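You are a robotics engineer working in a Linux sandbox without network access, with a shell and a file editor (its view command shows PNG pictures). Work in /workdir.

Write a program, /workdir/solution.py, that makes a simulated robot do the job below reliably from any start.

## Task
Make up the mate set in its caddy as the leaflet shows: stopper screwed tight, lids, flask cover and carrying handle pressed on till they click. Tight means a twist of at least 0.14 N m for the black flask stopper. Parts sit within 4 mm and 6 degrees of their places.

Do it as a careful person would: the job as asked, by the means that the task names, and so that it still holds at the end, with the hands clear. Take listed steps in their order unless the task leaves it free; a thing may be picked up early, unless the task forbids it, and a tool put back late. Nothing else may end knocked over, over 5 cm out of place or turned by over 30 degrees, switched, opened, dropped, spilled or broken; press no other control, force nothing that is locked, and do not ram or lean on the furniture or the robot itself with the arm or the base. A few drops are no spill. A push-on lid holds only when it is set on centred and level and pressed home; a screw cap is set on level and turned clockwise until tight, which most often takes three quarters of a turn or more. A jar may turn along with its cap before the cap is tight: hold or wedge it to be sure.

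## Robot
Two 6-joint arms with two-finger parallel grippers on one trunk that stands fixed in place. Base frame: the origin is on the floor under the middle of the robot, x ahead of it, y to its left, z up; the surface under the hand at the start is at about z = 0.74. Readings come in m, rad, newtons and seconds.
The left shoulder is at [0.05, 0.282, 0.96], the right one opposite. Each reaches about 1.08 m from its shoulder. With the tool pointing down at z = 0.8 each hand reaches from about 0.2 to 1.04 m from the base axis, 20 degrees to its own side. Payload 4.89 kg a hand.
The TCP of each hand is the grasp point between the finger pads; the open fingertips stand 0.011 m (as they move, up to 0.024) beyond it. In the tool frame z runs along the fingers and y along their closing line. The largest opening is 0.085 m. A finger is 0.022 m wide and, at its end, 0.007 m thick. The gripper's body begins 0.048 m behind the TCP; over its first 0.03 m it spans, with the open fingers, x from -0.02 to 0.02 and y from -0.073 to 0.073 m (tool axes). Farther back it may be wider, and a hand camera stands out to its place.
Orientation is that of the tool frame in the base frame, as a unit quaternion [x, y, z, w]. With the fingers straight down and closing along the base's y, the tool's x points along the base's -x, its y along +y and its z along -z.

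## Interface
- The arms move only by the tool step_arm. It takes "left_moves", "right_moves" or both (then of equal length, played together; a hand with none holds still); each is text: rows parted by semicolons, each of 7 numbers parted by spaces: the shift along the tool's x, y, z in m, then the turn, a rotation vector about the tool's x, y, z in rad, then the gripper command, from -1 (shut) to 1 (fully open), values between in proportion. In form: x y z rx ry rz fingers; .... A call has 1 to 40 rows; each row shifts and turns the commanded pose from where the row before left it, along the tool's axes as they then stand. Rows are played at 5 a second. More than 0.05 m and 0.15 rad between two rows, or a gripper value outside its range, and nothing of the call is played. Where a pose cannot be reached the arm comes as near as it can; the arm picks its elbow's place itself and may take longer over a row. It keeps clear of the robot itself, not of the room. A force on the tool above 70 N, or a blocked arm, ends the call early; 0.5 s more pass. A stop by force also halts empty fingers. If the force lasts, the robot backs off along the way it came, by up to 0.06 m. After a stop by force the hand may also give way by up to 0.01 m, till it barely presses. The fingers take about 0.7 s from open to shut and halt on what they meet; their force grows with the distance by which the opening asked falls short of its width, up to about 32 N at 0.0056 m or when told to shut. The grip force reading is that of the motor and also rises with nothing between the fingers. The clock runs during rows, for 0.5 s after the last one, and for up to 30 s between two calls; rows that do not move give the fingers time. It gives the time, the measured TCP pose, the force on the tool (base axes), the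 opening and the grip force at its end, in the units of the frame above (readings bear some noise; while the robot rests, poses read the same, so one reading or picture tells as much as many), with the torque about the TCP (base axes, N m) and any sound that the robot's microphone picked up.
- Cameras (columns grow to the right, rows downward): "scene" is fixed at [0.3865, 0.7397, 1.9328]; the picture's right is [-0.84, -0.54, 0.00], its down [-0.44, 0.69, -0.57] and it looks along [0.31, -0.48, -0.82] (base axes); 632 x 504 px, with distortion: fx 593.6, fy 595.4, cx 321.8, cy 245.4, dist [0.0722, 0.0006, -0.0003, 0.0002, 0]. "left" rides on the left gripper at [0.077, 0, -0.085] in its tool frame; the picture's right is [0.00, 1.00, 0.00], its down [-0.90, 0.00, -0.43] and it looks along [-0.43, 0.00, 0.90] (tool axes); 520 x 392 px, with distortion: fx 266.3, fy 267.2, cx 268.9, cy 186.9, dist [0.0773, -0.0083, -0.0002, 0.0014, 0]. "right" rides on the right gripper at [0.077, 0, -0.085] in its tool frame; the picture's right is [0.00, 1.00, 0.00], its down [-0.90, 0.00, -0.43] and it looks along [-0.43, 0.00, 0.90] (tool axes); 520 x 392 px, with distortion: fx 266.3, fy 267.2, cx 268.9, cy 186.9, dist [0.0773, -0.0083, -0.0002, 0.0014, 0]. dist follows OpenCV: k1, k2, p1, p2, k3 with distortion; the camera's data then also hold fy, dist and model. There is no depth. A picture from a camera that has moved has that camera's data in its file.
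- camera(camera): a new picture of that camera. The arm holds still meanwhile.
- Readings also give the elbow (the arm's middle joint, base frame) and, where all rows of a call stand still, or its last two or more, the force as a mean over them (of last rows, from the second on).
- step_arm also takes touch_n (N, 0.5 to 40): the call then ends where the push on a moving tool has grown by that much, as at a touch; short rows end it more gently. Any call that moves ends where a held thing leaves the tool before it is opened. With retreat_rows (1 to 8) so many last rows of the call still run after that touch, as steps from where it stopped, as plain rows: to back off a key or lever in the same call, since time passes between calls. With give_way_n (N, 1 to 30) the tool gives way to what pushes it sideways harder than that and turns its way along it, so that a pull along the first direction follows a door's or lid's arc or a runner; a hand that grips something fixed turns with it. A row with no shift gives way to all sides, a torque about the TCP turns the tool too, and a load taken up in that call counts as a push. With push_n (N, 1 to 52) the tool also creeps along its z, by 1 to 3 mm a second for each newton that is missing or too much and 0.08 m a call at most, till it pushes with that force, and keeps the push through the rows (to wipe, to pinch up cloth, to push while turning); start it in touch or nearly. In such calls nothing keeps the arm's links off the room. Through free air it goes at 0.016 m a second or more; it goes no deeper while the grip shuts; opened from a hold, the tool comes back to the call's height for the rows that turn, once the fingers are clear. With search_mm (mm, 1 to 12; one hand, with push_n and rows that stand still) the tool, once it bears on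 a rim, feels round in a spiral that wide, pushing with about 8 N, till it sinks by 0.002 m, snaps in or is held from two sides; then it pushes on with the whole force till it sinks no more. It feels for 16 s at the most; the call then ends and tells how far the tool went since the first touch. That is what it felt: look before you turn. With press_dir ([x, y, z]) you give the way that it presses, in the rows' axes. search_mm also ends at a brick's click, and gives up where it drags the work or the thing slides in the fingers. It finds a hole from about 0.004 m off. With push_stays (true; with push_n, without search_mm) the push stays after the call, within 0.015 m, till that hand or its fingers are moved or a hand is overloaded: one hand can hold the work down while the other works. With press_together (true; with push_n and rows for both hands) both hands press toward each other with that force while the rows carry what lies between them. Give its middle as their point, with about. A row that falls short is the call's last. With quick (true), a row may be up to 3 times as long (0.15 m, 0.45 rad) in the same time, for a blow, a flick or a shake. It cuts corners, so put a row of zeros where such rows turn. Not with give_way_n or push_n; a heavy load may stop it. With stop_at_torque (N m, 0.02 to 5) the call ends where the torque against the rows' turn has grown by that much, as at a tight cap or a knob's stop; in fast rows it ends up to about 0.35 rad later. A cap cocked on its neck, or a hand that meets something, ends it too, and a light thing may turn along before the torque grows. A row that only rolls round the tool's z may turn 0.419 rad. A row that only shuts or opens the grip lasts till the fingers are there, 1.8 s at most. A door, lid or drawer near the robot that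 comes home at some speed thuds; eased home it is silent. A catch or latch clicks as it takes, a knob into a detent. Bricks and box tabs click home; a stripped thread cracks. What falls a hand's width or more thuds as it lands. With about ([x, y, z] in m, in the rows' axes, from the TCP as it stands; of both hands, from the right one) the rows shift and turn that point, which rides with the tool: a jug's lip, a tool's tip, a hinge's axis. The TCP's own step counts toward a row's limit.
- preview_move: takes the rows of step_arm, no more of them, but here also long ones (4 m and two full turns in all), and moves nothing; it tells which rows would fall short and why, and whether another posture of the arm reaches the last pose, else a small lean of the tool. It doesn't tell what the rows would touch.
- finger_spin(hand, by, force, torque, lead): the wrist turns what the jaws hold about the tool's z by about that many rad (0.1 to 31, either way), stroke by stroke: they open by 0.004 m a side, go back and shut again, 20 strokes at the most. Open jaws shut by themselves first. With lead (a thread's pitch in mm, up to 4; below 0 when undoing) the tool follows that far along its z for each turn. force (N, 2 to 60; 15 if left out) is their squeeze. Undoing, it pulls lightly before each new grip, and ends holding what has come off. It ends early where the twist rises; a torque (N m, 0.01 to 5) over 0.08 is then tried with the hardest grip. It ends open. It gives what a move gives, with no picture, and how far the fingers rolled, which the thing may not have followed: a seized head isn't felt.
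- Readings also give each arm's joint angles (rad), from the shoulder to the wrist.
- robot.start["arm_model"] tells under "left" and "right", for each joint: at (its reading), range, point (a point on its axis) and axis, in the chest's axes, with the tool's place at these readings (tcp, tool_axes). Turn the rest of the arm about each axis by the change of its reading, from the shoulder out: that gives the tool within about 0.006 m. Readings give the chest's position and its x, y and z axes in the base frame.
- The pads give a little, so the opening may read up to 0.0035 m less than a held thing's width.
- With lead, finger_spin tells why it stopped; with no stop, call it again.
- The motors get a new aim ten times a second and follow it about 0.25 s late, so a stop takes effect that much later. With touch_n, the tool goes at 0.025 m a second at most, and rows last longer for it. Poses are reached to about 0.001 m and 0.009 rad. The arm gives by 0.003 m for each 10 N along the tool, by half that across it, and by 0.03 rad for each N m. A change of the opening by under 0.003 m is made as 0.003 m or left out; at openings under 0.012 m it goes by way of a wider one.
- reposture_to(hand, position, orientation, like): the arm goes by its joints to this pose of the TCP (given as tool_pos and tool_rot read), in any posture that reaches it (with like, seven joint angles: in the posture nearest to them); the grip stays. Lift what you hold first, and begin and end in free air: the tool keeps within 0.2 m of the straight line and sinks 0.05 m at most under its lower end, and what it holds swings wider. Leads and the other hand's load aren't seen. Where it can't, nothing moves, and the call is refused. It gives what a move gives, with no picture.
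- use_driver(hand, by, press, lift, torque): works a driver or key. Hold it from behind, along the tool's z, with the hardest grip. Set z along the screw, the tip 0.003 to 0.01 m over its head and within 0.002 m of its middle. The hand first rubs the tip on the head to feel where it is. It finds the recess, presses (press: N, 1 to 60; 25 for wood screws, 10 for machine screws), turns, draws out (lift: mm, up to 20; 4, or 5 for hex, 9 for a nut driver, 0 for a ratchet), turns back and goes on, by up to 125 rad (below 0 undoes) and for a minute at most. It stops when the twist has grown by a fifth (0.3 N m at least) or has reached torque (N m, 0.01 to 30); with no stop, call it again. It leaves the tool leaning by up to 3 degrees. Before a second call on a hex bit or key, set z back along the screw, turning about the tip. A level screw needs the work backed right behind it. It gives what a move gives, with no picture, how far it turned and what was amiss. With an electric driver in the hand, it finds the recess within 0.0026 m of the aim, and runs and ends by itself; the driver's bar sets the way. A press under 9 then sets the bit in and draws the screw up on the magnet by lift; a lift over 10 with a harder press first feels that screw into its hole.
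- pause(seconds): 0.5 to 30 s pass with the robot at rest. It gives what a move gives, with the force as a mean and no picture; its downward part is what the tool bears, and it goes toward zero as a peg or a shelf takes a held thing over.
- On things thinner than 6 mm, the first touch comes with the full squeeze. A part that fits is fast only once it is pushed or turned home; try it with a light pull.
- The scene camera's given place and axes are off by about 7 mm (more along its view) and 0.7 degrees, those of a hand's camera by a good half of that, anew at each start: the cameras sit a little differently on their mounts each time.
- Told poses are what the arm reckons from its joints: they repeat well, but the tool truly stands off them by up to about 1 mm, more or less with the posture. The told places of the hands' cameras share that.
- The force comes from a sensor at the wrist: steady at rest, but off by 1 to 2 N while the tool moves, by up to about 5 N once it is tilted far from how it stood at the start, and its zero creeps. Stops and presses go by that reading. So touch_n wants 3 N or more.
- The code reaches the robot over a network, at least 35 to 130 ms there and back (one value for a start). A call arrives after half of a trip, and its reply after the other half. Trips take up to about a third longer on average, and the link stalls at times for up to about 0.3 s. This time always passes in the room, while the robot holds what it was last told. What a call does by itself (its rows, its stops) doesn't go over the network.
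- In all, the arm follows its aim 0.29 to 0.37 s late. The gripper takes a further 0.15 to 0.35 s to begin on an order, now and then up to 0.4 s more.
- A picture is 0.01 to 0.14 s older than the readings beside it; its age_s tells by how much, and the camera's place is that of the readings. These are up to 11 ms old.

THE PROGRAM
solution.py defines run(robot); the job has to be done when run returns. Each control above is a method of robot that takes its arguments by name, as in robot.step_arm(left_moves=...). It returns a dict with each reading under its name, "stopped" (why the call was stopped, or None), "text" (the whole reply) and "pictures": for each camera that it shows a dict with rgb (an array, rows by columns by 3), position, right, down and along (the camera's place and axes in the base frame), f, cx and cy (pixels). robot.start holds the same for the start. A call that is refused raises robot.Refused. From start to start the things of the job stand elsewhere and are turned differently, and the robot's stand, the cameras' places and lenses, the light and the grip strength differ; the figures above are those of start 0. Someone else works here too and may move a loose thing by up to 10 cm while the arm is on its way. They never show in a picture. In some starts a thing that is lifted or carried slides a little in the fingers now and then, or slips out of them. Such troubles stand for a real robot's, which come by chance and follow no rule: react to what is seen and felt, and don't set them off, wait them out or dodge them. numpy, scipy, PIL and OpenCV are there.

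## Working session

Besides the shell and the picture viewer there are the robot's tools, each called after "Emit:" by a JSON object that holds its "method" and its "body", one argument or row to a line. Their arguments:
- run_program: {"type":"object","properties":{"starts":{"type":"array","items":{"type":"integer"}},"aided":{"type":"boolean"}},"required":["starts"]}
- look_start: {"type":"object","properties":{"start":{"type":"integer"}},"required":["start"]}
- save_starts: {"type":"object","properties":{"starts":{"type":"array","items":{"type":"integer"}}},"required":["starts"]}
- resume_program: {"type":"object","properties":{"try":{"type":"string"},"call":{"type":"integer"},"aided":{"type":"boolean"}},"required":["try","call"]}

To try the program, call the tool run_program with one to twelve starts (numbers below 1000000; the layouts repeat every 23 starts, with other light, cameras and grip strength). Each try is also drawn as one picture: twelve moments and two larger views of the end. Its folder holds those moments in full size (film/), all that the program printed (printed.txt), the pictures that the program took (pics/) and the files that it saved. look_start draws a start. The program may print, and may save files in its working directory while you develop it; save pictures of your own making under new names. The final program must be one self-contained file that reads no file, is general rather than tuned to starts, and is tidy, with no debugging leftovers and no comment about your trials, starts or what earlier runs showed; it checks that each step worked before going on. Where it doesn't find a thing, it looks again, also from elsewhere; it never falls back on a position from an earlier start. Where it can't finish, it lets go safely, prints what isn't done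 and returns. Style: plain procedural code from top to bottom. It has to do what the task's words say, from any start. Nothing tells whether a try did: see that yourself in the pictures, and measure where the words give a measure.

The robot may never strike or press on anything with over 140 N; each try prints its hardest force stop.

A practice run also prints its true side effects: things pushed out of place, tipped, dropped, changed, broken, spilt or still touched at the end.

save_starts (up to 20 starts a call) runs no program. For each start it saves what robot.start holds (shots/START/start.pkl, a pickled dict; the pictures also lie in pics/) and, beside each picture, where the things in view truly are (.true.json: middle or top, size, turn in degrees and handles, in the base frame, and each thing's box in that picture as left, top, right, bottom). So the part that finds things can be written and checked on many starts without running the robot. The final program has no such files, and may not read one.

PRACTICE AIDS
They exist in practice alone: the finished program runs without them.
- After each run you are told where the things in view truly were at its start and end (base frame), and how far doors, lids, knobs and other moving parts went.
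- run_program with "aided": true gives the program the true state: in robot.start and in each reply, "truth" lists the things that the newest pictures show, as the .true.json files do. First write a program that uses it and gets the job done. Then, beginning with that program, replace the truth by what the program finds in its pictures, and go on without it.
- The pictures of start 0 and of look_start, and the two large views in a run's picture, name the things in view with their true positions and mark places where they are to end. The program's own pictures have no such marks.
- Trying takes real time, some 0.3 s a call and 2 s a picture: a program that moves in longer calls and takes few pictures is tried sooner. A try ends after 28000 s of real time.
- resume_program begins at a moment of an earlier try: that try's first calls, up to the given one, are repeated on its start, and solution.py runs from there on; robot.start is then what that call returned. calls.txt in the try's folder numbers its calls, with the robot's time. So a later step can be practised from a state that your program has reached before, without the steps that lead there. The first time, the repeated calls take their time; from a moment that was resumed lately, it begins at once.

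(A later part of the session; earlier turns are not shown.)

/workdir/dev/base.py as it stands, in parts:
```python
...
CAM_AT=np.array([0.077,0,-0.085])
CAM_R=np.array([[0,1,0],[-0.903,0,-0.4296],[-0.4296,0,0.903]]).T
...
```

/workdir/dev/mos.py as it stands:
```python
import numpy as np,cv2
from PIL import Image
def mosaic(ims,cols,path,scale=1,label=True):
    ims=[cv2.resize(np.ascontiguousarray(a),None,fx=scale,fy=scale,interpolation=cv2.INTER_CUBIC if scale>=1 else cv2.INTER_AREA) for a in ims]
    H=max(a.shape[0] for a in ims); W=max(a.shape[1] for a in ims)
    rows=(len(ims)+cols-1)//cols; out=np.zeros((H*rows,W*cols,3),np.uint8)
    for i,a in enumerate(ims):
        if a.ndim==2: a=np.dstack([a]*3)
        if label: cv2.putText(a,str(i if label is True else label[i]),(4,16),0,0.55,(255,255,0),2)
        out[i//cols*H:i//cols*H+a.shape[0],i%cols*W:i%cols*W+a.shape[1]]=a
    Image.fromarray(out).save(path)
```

```bash
cd /workdir; ls -l --time-style=full-iso runs/*/printed.txt runs/*/solution.py | tail -8 | cut -c30-; cat runs/007*/printed.txt | cut -c1-220
```

```text
 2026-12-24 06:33:11.746535126 +0000 runs/007_start12/printed.txt
 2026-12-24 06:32:51.075708860 +0000 runs/007_start12/solution.py
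 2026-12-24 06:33:10.390535187 +0000 runs/007_start15/printed.txt
 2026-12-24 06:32:49.652720473 +0000 runs/007_start15/solution.py
 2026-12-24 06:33:10.590535178 +0000 runs/007_start16/printed.txt
 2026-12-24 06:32:50.929286657 +0000 runs/007_start16/solution.py
 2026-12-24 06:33:10.670535174 +0000 runs/007_start18/printed.txt
 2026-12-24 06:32:50.277571753 +0000 runs/007_start18/solution.py
zero t 1.5 tool [-0.1  0.3  0. ] [0. 0. 0.] [-0.1, 0.0, -0.3]
zero t 2.3 tool [-0.1  0.3  0. ] [0. 0. 0.] [-0.2, -0.1, -0.2]
zero t 3.2 tool [-0.1  0.3  0. ] [0. 0. 0.] [-0.1, -0.3, -0.1]
   cam [-0.8  0.1 -0.9] [ 0.3 -1.2 -1.4]
out t 4.3 tool [-80.    0.   -0.2] [-0. -6. -2.] [0.6, 0.0, -0.9]
pause t 5.4 tool [-79.9  -0.1   0.1] [0. 0. 0.] [0.7, 0.4, -0.3]
back t 6.5 tool [-0.5  0.2  0.3] [-2.  4. -0.] [0.1, 0.0, 0.0]
   cam [-0.7 -0.5 -0.7] [-0.2  1.3 -0.5]
out t 7.6 tool [-79.7   0.4   0. ] [-0. -6. -2.] [0.5, 0.2, -0.4]
pause t 8.7 tool [-79.8   0.1   0.3] [0. 0. 0.] [0.7, -0.4, -0.6]
back t 10.6 tool [-0.6  0.5 -0.1] [ 0. -2. -2.] [0.8, -0.2, -0.7]
   cam [-1.4  0.1 -1.1] [ 0.5 -1.5 -1.1]
out t 12.6 tool [-79.7   0.6   0.4] [0. 0. 0.] [0.4, 0.4, -0.4]
pause t 13.6 tool [-79.7   0.7   0.4] [0. 0. 0.] [0.3, 0.0, -0.4]
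back t 14.7 tool [ 0.   0.5 -0.1] [ 0.  4. -0.] [0.7, -0.2, -0.2]
   cam [-0.6 -0.2 -1.1] [-0.   1.4 -0.6]
0.5mm t 15.6 tool [-0.2  0.7  0. ] [-0. -2.  0.] [0.4, -0.1, -0.3]
0.5mm t 16.5 tool [-1.3 -0.1 -0.1] [-0. -2.  0.] [0.0, 0.0, -0.4]
0.5mm t 17.4 tool [-1.4 -0.1 -0.1] [0. 0. 0.] [0.5, 0.2, 0.0]
   cam [-2.  -0.4 -1.1] [ 0.4 -0.8 -1.1]
grip t 18.9 tool [-1.4 -0.1 -0.1] [0. 0. 0.] [0.5, 0.2, -0.3]
0.0592
   cam [-2.  -0.5 -1.1] [ 0.4 -0.8 -1.1]
grip t 20.4 tool [-1.4 -0.1 -0.1] [0. 0. 0.] [0.1, 0.1, 0.0]
0.0292
   cam [-2.  -0.4 -1.1] [ 0.4 -0.8 -1.1]
grip t 22.1 tool [-1.4 -0.1 -0.1] [0. 0. 0.] [0.2, 0.1, -0.3]
0.0
   cam [-2.  -0.5 -1.1] [ 0.4 -0.9 -1.1]
left hand would fall short: row 1 (row 1: joint 3 at its end (1 is at the shoulder); short by 0.24 m and 0.0 rad; no clear posture reaches the last pose from here)
['stopped', 'text', 'taken', 'pictures']
t: 22.1
left_tool_pos: [0.5774, 0.4489, 1.0011]
left_tool_rot: [0.001, 1.0, 0.0, -0.001]
left_force: [0.2, 0.1, -0.3]
left_mean force: [0.3, 0.23, -0.14]
left_moment: [-0.01, 0.03, -0.02]
left_gripper_width: 0.0
left_gripper_force: 31.8
left_joint angles: [-0.318, 0.082, 0.0, 1.855, 1.936, 1.571, -0.318]
left_elbow: [0.0951, 0.424, 1.3839]
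right_tool_pos: [0.5424, -0.1379, 1.0891]
right_tool_rot: [-0.001, 1.0, 0.0, -0.001]
right_force: [0.1, -0.2, -0.1]
right_mean force: [0.04, -0.02, -0.15]
right_moment: [0.02, 0.03, -0.01]
right_gripper_width: 0.0852
right_gripper_force: 0.1
right_joint angles: [0.286, 0.127, 0.0, 1.573, 1.698, 1.571, 0.284]
right_elbow: [0.11, -0.398, 1.3821]
left joints allow a turn about the tool's z of: [2.618, -3.316]
chest position: [-0.0001, 0.0001, 0.96]
chest axes: [[1.0, 0.0, 0.0], [0.0, 1.0, 0.0], [0.0, 0.0, 1.0]] ['stopped', 'text', 't', 'left_tool_pos', 'left_tool_rot', 'left_force', 'left_mean force', 'left_moment', 'left_gripper_width', 'left_gripper_force', 'left
zero t 1.6 tool [-0.1  0.2  0. ] [0. 0. 0.] [-0.2, -0.2, 0.0]
zero t 2.6 tool [-0.1  0.2  0. ] [0. 0. 0.] [-0.1, -0.1, 0.0]
zero t 3.6 tool [-0.1  0.2  0. ] [0. 0. 0.] [-0.2, 0.0, 0.0]
   cam [ 0.8 -0.4 -0.7] [ 0.4 -0.4  2.2]
out t 4.8 tool [-80.7   0.4   0.4] [ 0. -2.  0.] [-0.7, -0.1, 0.1]
pause t 5.9 tool [-80.5   0.3   0.2] [0. 0. 0.] [-0.1, -0.1, -0.3]
back t 7.1 tool [ 0.   0.2 -0.2] [ 0.  2. -0.] [-0.3, 0.1, -0.2]
   cam [ 1.1 -0.3 -1.2] [0.2 1.2 2.3]
out t 8.4 tool [-79.9   0.2   0.2] [ 0. -2.  0.] [-0.4, 0.3, -0.3]
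pause t 9.5 tool [-79.7   0.1   0.2] [0. 0. 0.] [-0.3, 0.3, -0.3]
back t 10.7 tool [-0.7  0.3 -0.1] [ 0.  2. -0.] [0.1, -0.5, -0.2]
   cam [ 0.4 -0.2 -1.1] [0.2 0.9 2.2]
out t 12.0 tool [-80.2   0.2   0.3] [-0. -4.  0.] [0.1, -0.5, -0.5]
pause t 13.1 tool [-79.9   0.1   0.1] [0. 0. 0.] [0.2, -0.3, -0.6]
back t 14.2 tool [0.  0.1 0.4] [-0.  2.  2.] [0.1, -0.3, 0.1]
   cam [ 1.1 -0.3 -0.7] [0.2 1.3 2.6]
0.5mm t 15.3 tool [-0.5  0.5  0.1] [0. 0. 0.] [-0.2, -0.3, 0.1]
0.5mm t 16.3 tool [-1.  -0.4  0.2] [0. 0. 0.] [0.1, -0.3, -0.3]
0.5mm t 17.3 tool [-1.  -0.4  0.2] [0. 0. 0.] [0.1, -0.3, -0.2]
   cam [-0.1 -0.3 -0.4] [ 0.5 -0.8  2.2]
grip t 18.8 tool [-1.9  0.2  0.1] [0. 0. 0.] [0.0, -0.4, -0.3]
0.0592
   cam [-0.8 -0.4 -0.8] [ 0.3 -0.4  2. ]
grip t 20.8 tool [-1.9  0.2  0.2] [0. 0. 0.] [-0.2, -0.3, -0.3]
0.0292
   cam [-0.8 -0.4 -0.7] [ 0.4 -0.4  1.9]
grip t 22.5 tool [-1.9  0.2  0.2] [0. 0. 0.] [-0.1, -0.2, -0.2]
0.0
   cam [-0.8 -0.4 -0.7] [ 0.4 -0.4  1.9]
left hand would fall short: row 1 (row 1: joint 3 at its end (1 is at the shoulder); short by 0.285 m and 0.0 rad; no clear posture reaches the last pose from here)
['stopped', 'text', 'taken', 'pictures']
t: 22.5
left_tool_pos: [0.5707, 0.2617, 1.0853]
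left_tool_rot: [0.0, 1.0, -0.001, 0.0]
left_force: [-0.1, -0.2, -0.2]
left_mean force: [-0.16, -0.25, -0.26]
left_moment: [0.05, -0.01, 0.01]
left_gripper_width: 0.0
left_gripper_force: 24.7
left_joint angles: [0.047, 0.07, 0.0, 1.646, 1.716, 1.569, 0.045]
left_elbow: [0.089, 0.4119, 1.3841]
right_tool_pos: [0.5167, -0.2178, 1.0847]
right_tool_rot: [0.001, 1.0, 0.0, 0.001]
right_force: [0.2, 0.0, -0.4]
right_mean force: [0.06, -0.03, -0.55]
right_moment: [0.02, 0.01, -0.02]
right_gripper_width: 0.0853
right_gripper_force: 0.0
right_joint angles: [0.145, -0.016, 0.0, 1.737, 1.721, 1.571, 0.147]
right_elbow: [0.052, -0.4141, 1.3849]
left joints allow a turn about the tool's z of: [2.967, -2.967]
chest position: [0.0001, 0.0, 0.96]
chest axes: [[1.0, 0.0, 0.0], [0.0, 1.0, 0.0], [0.0, 0.0, 1.0]] ['stopped', 'text', 't', 'left_tool_pos', 'left_tool_rot', 'left_force', 'left_mean force', 'left_moment', 'left_gripper_width', 'left_gripper_force', 'left
zero t 1.6 tool [-0.1  0.2  0. ] [0. 0. 0.] [0.0, 0.2, -0.1]
zero t 2.5 tool [-0.1  0.2  0. ] [0. 0. 0.] [-0.2, 0.1, 0.0]
zero t 3.4 tool [-0.1  0.2  0. ] [0. 0. 0.] [-0.1, 0.0, -0.2]
   cam [-0.5 -0.5 -0.7] [ 0.8 -0.3  0.3]
out t 4.6 tool [-79.8   0.    0.2] [ 0. -4.  0.] [0.0, 0.4, 0.1]
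pause t 5.6 tool [-80.3   0.    0. ] [0. 0. 0.] [0.3, 0.3, 0.1]
back t 6.7 tool [0.1 0.  0.4] [0. 4. 0.] [-0.5, 0.4, 0.8]
   cam [-0.5 -0.5 -0.5] [ 0.6  2.5 -0.2]
out t 7.9 tool [-80.1   0.1   0.1] [ 0. -4.  0.] [-0.2, 0.6, 0.2]
pause t 9.0 tool [-80.    0.1   0.1] [0. 0. 0.] [0.0, 0.3, 0.1]
back t 10.1 tool [0.  0.1 0. ] [0. 4. 0.] [-1.1, -0.4, 0.2]
   cam [-0.6 -0.5 -1. ] [ 0.5  2.  -0.1]
out t 11.2 tool [-79.7  -0.2   0.2] [ 0. -4.  0.] [-0.1, -0.2, -0.5]
pause t 12.3 tool [-79.6  -0.1   0.1] [0. 0. 0.] [-0.1, -0.3, -0.6]
back t 13.4 tool [-0.2 -0.1  0.1] [0. 4. 0.] [-0.4, -0.3, -0.2]
   cam [-0.8 -0.7 -0.7] [ 0.6  2.1 -0.1]
0.5mm t 14.4 tool [-0.3 -0.1  0.1] [0. 0. 0.] [-0.6, -0.6, 0.0]
0.5mm t 15.3 tool [-1.   0.9  0.2] [0. 0. 0.] [-0.7, -0.7, -0.2]
0.5mm t 16.2 tool [-1.8  0.   0. ] [0. 0. 0.] [-0.7, -0.6, -0.2]
   cam [-2.3 -0.5 -0.8] [ 0.6 -0.6 -0.2]
grip t 17.7 tool [-1.7  0.1  0. ] [0. 0. 0.] [-0.7, -0.6, 0.1]
0.0592
   cam [-2.2 -0.5 -0.8] [ 0.6 -0.6 -0.1]
grip t 19.3 tool [-1.7  0.1  0. ] [0. 0. 0.] [-0.7, -0.6, 0.1]
0.0304
   cam [-2.2 -0.5 -0.8] [ 0.6 -0.6 -0.1]
grip t 20.9 tool [-1.7  0.   0. ] [0. 0. 0.] [-0.6, -0.7, -0.1]
0.0
   cam [-2.2 -0.5 -0.8] [ 0.6 -0.6 -0.1]
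left hand would fall short: row 1 (row 1: joint 3 at its end (1 is at the shoulder); short by 0.084 m and 0.0 rad; no clear posture reaches the last pose from here)
['stopped', 'text', 'taken', 'pictures']
t: 20.9
left_tool_pos: [0.3821, 0.6167, 1.0438]
left_tool_rot: [0.0, 1.0, 0.0, 0.0]
left_force: [-0.6, -0.7, -0.1]
left_mean force: [-0.64, -0.67, 0.1]
left_moment: [0.1, -0.1, 0.01]
left_gripper_width: 0.0
left_gripper_force: 28.4
left_joint angles: [-0.911, -0.314, 0.0, 2.086, 1.772, 1.571, -0.911]
left_elbow: [-0.0152, 0.3119, 1.3642]
right_tool_pos: [0.6495, -0.2841, 1.0946]
right_tool_rot: [0.001, 1.0, 0.0, 0.0]
right_force: [0.1, -0.2, 0.7]
right_mean force: [-0.07, -0.06, 0.55]
right_moment: [0.04, 0.02, -0.02]
right_gripper_width: 0.0851
right_gripper_force: 0.1
right_joint angles: [0.003, 0.237, 0.0, 1.428, 1.663, 1.571, 0.005]
right_elbow: [0.1599, -0.4131, 1.373]
left joints allow a turn about the tool's z of: [2.094, -3.84]
chest position: [0.0002, -0.0001, 0.96]
chest axes: [[1.0, 0.0, 0.0], [0.0, 1.0, 0.0], [0.0, 0.0, 1.0]] ['stopped', 'text', 't', 'left_tool_pos', 'left_tool_rot', 'left_force', 'left_mean force', 'left_moment', 'left_gripper_width', 'left_gripper_force', 'left
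zero t 1.7 tool [-0.1  0.1  0.1] [0. 0. 0.] [0.2, 0.1, 0.3]
zero t 2.6 tool [-0.1  0.1  0.1] [0. 0. 0.] [-0.3, 0.0, 0.0]
zero t 3.6 tool [-0.2  0.1  0.1] [0. 0. 0.] [0.1, 0.1, 0.2]
   cam [ 1.   0.5 -0.9] [-0.8 -1.9 -0.5]
out t 4.8 tool [-80.1  -0.2  -0.1] [ 0. -4.  0.] [0.3, 0.7, 0.2]
pause t 5.9 tool [-80.1  -0.1   0. ] [0. 0. 0.] [0.4, 0.9, 0.1]
back t 7.2 tool [ 0.1  0.2 -0.4] [-2.  4.  0.] [0.3, 0.3, 0.5]
   cam [ 1.   0.4 -1.3] [-0.8  1.  -0.2]
out t 8.5 tool [-79.8  -0.2   0.1] [ 0. -4.  0.] [0.6, 0.7, 0.1]
pause t 9.5 tool [-79.8  -0.1   0.2] [0. 0. 0.] [0.6, 0.4, -0.2]
back t 10.7 tool [ 0.   0.  -0.1] [-2.  4.  0.] [0.2, 0.4, 0.1]
   cam [ 1.   0.3 -1.1] [-0.8  1.  -0.2]
out t 11.9 tool [-80.   -0.1  -0.3] [ 0. -4.  0.] [0.4, 0.3, 0.3]
pause t 13.0 tool [-79.9  -0.1  -0.4] [0. 0. 0.] [0.9, 0.4, 0.3]
back t 14.1 tool [-0.1 -0.4  0.3] [-2.  4.  0.] [-0.6, -0.4, 0.3]
   cam [ 1.   0.2 -0.5] [-1.2  0.9 -0.7]
0.5mm t 15.2 tool [-0.8  0.7  0. ] [0. 0. 0.] [-0.3, -0.1, 0.2]
0.5mm t 16.1 tool [-1.6  0.1  0.1] [0. 0. 0.] [-0.1, -0.2, -0.1]
0.5mm t 17.1 tool [-1.6  0.1  0.2] [0. 0. 0.] [-0.1, -0.3, -0.1]
   cam [-0.5  0.5 -0.7] [-1.  -1.4 -0.5]
grip t 18.5 tool [-1.6  0.1  0.2] [0. 0. 0.] [-0.2, -0.3, -0.3]
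0.0592
   cam [-0.5  0.6 -0.7] [-1.  -1.4 -0.5]
grip t 20.1 tool [-1.6  0.1  0.2] [0. 0. 0.] [-0.2, -0.1, 0.1]
0.0293
   cam [-0.5  0.6 -0.7] [-1.  -1.4 -0.5]
grip t 21.6 tool [-1.6  0.1  0.2] [0. 0. 0.] [-0.1, -0.1, 0.0]
0.0
   cam [-0.5  0.6 -0.7] [-1.1 -1.4 -0.6]
left hand would fall short: row 1 (row 1: joint 3 at its end (1 is at the shoulder); short by 0.062 m and 0.0 rad; no clear posture reaches the last pose from here; it does with the tool turned by [0.0, -0.524, 0.0] rad 
['stopped', 'text', 'taken', 'pictures']
t: 21.6
left_tool_pos: [0.3656, 0.6514, 1.0101]
left_tool_rot: [-0.001, 1.0, 0.0, 0.0]
left_force: [-0.1, -0.1, 0.0]
left_mean force: [-0.15, -0.22, -0.04]
left_moment: [0.0, -0.02, 0.01]
left_gripper_width: 0.0
left_gripper_force: 26.6
left_joint angles: [-1.005, -0.274, 0.0, 2.149, 1.874, 1.571, -1.004]
left_elbow: [0.004, 0.3191, 1.3688]
right_tool_pos: [0.5297, -0.1823, 1.0076]
right_tool_rot: [-0.003, 1.0, -0.001, 0.0]
right_force: [-0.5, 0.0, 0.4]
right_mean force: [-0.48, -0.04, 0.28]
right_moment: [0.0, -0.07, -0.01]
right_gripper_width: 0.0851
right_gripper_force: 0.0
right_joint angles: [0.211, 0.096, 0.0, 1.822, 1.918, 1.573, 0.208]
right_elbow: [0.0979, -0.4049, 1.383]
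left joints allow a turn about the tool's z of: [1.92, -4.014]
chest position: [0.0, 0.0, 0.96]
chest axes: [[1.0, 0.0, 0.0], [0.0, 1.0, 0.0], [0.0, 0.0, 1.0]] ['stopped', 'text', 't', 'left_tool_pos', 'left_tool_rot', 'left_force', 'left_mean force', 'left_moment', 'left_gripper_width', 'left_gripper_force', 'left
```

```bash
cd /workdir
python3 - <<'E'
import sys; sys.path.insert(0,'/workdir/dev')
from base import *
from mos import *
o=pickle.load(open('/workdir/runs/006_start16/views.pkl','rb'))[:-1]
for h in ('right','left'):
    A=[];b=[]
    for p in o:
        if p['hand']!=h: continue
        Rc=np.column_stack([p['right'],p['down'],p['along']]); t,Rt=p['tool']; Q=Rc@CAM_R.T
        d=p['position']-t-Q@CAM_AT
        print(h,np.round(t,3),np.round(d*1000,1),np.round(Q.T@d*1000,1),np.round(Rot.from_matrix(Q@Rt.T).as_rotvec()*1000,1))
v=pickle.load(open('/workdir/runs/007_start15/views.pkl','rb'))
mosaic([p['rgb'][170:,:] for p in v[-4:]],2,'v/a.png',1.8)
E
```

```text
right [ 0.806 -0.066  0.914] [ 1.1  0.2 -0.3] [-1.1  0.2  0.2] [-2.2 -0.3 -0.7]
right [ 0.814 -0.08   0.913] [0.8 0.7 0.7] [-1.  -0.3 -0.7] [-1.1 -2.9 -0.5]
right [ 0.807 -0.041  0.911] [0.9 0.3 0.5] [-0.2  0.9 -0.5] [ 0.  -2.2  0.8]
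right [ 0.821 -0.058  0.914] [0.7 0.5 0.8] [-0.2 -0.8 -0.9] [-0.3 -0.8 -1.2]
right [ 0.822 -0.112  0.875] [0.5 0.7 0.6] [-0.9 -0.5 -0.4] [-0.2 -0.7  0.1]
right [ 0.797 -0.066  0.863] [1.3 0.6 0.6] [-1.4  0.6 -0.4] [-1.6 -0.6  1.3]
right [ 0.706 -0.066  0.826] [1.4 0.8 0.3] [-1.3  0.8 -0.7] [-0.  -4.8 -0.2]
right [ 0.778 -0.066  0.826] [0.7 0.4 0.3] [-0.6  0.4 -0.5] [ 0.3 -0.6 -0.1]
right [ 0.755 -0.04   0.829] [0.5 0.2 0.7] [-0.2 -0.4 -0.7] [ 0.5 -1.4  2. ]
right [ 0.854 -0.042  0.828] [0.8 1.  0.8] [-0.9 -0.6 -1. ] [ 1.9 -0.5  1.9]
right [ 0.913 -0.065  0.837] [1.2 0.6 0.2] [-1.2  0.6  0. ] [-0.2 -1.9  0.7]
right [ 0.9   -0.351  0.879] [0.9 0.4 0.9] [-0.7  0.7 -0.9] [-2.6 -1.2  1.1]
right [ 0.869 -0.252  0.811] [1.1 0.3 0.4] [-1.1  0.3 -0.4] [-0.2 -0.1  1. ]
right [ 0.741 -0.313  0.831] [1.3 0.2 0.8] [-1.3  0.2 -0.8] [-0.2 -2.1 -0.4]
left [0.871 0.27  0.938] [ 0.  -1.2 -0.1] [-0.1 -1.2  0.1] [-1.4 -3.1  0.2]
left [0.755 0.137 0.859] [-0.4 -0.3 -0.5] [ 0.3 -0.3  0.5] [-0.7 -3.   0.1]
left [0.777 0.312 0.812] [-0.5 -0.3 -0.8] [ 0.2 -0.5  0.8] [-2.2 -1.5  0.4]
left [0.684 0.347 0.83 ] [-0.3 -0.7 -0.4] [ 0.3 -0.7  0.4] [-0.4 -1.   1. ]
left [0.861 0.172 0.895] [-0.6 -0.3 -0.9] [0.7 0.  0.9] [-1.6 -2.3  0.3]
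left [0.911 0.335 0.943] [-0.9 -0.3 -0.9] [ 0.6 -0.8  0.9] [-2.1 -3.9  0.3]
```

View /workdir/v/a.png

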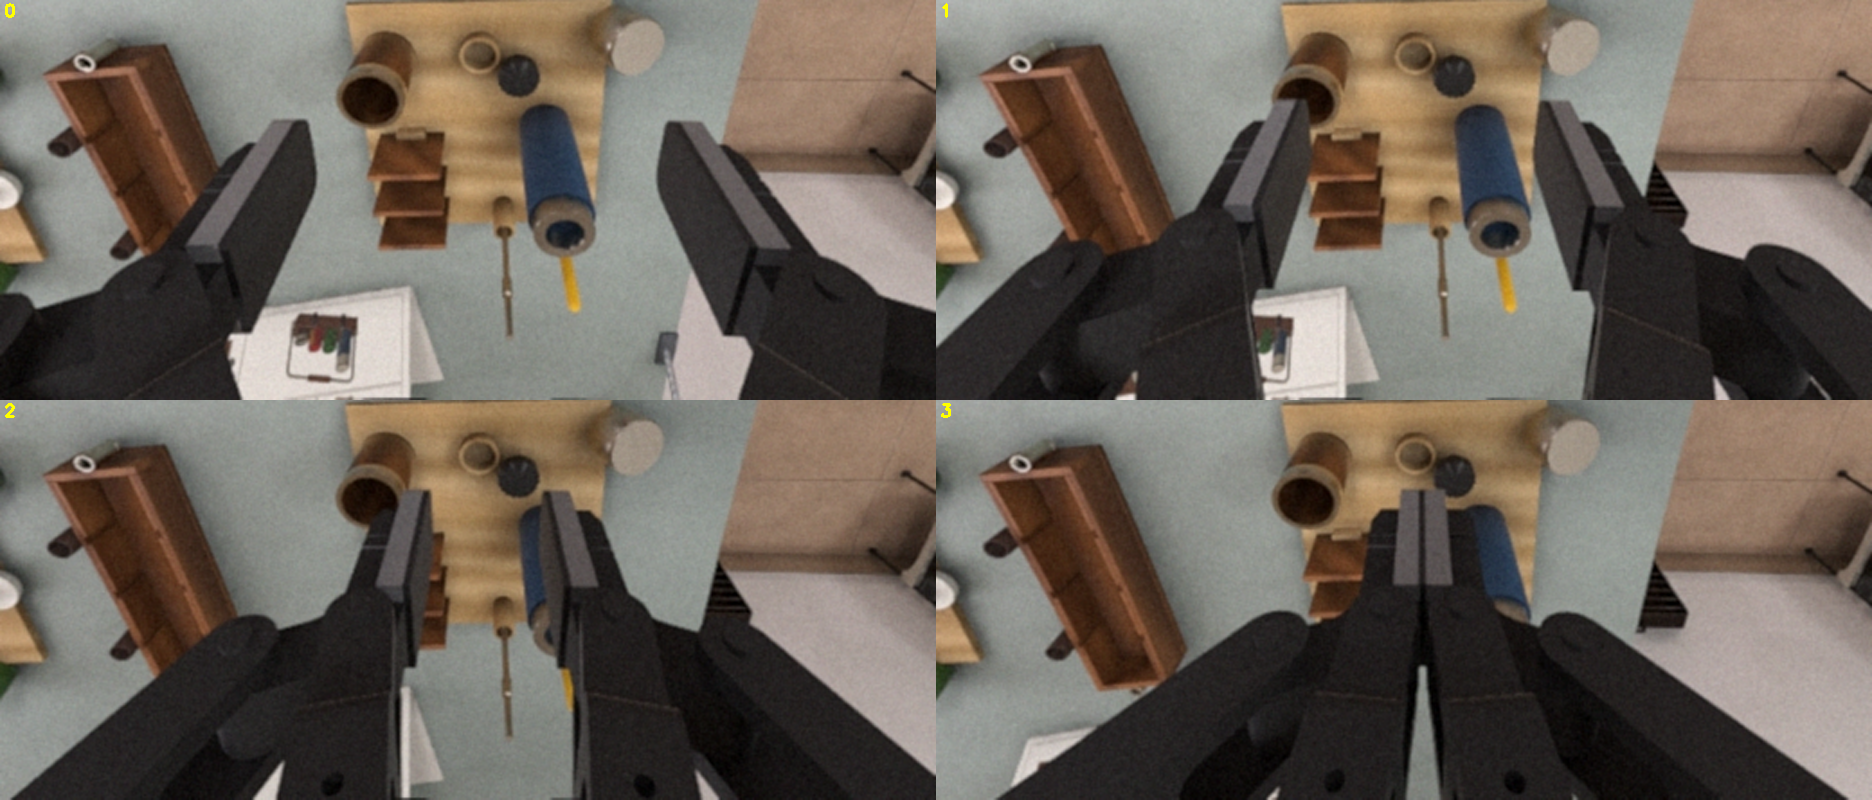

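```bash
cd /workdir; python3 - <<'E'
import sys; sys.path.insert(0,'/workdir/dev')
from base import *
from mos import *
L=[];ims=[]
for i in range(23):
    s=pickle.load(open(f'/workdir/shots/{i}/start.pkl','rb'))
    for h in ('left','right'):
        p=s['pictures'][h]; Rt=Rot.from_quat(s[h+'_tool_rot']).as_matrix()
        Rc=np.column_stack([p['right'],p['down'],p['along']])
        L.append(np.r_[Rt.T@(p['position']-s[h+'_tool_pos'])*1000,Rot.from_matrix(Rc@CAM_R.T@Rt.T).as_rotvec()*1000,p['f'],p['cx'],p['cy'],p['fy'],p['dist'][0],p['age_s']])
    ims.append(s['pictures']['right' if i%2 else 'left']['rgb'])
L=np.array(L); np.set_printoptions(suppress=True,precision=3,linewidth=200); print(L.mean(0),L.std(0),L.min(0),L.max(0),sep='\n')
mosaic(ims[:20],5,'v/a.png',0.72)
E
```

```text
[ 76.864   0.054 -84.756  -0.214  -1.028  -0.189 266.3   268.9   186.9   267.2     0.077   0.038]
[0.717 0.642 0.713 0.792 0.993 1.171 0.    0.    0.    0.    0.    0.019]
[ 75.6    -1.045 -85.848  -1.821  -3.208  -2.267 266.3   268.9   186.9   267.2     0.077   0.016]
[ 78.6     1.471 -83.7     1.56    0.926   2.766 266.3   268.9   186.9   267.2     0.077   0.103]
```

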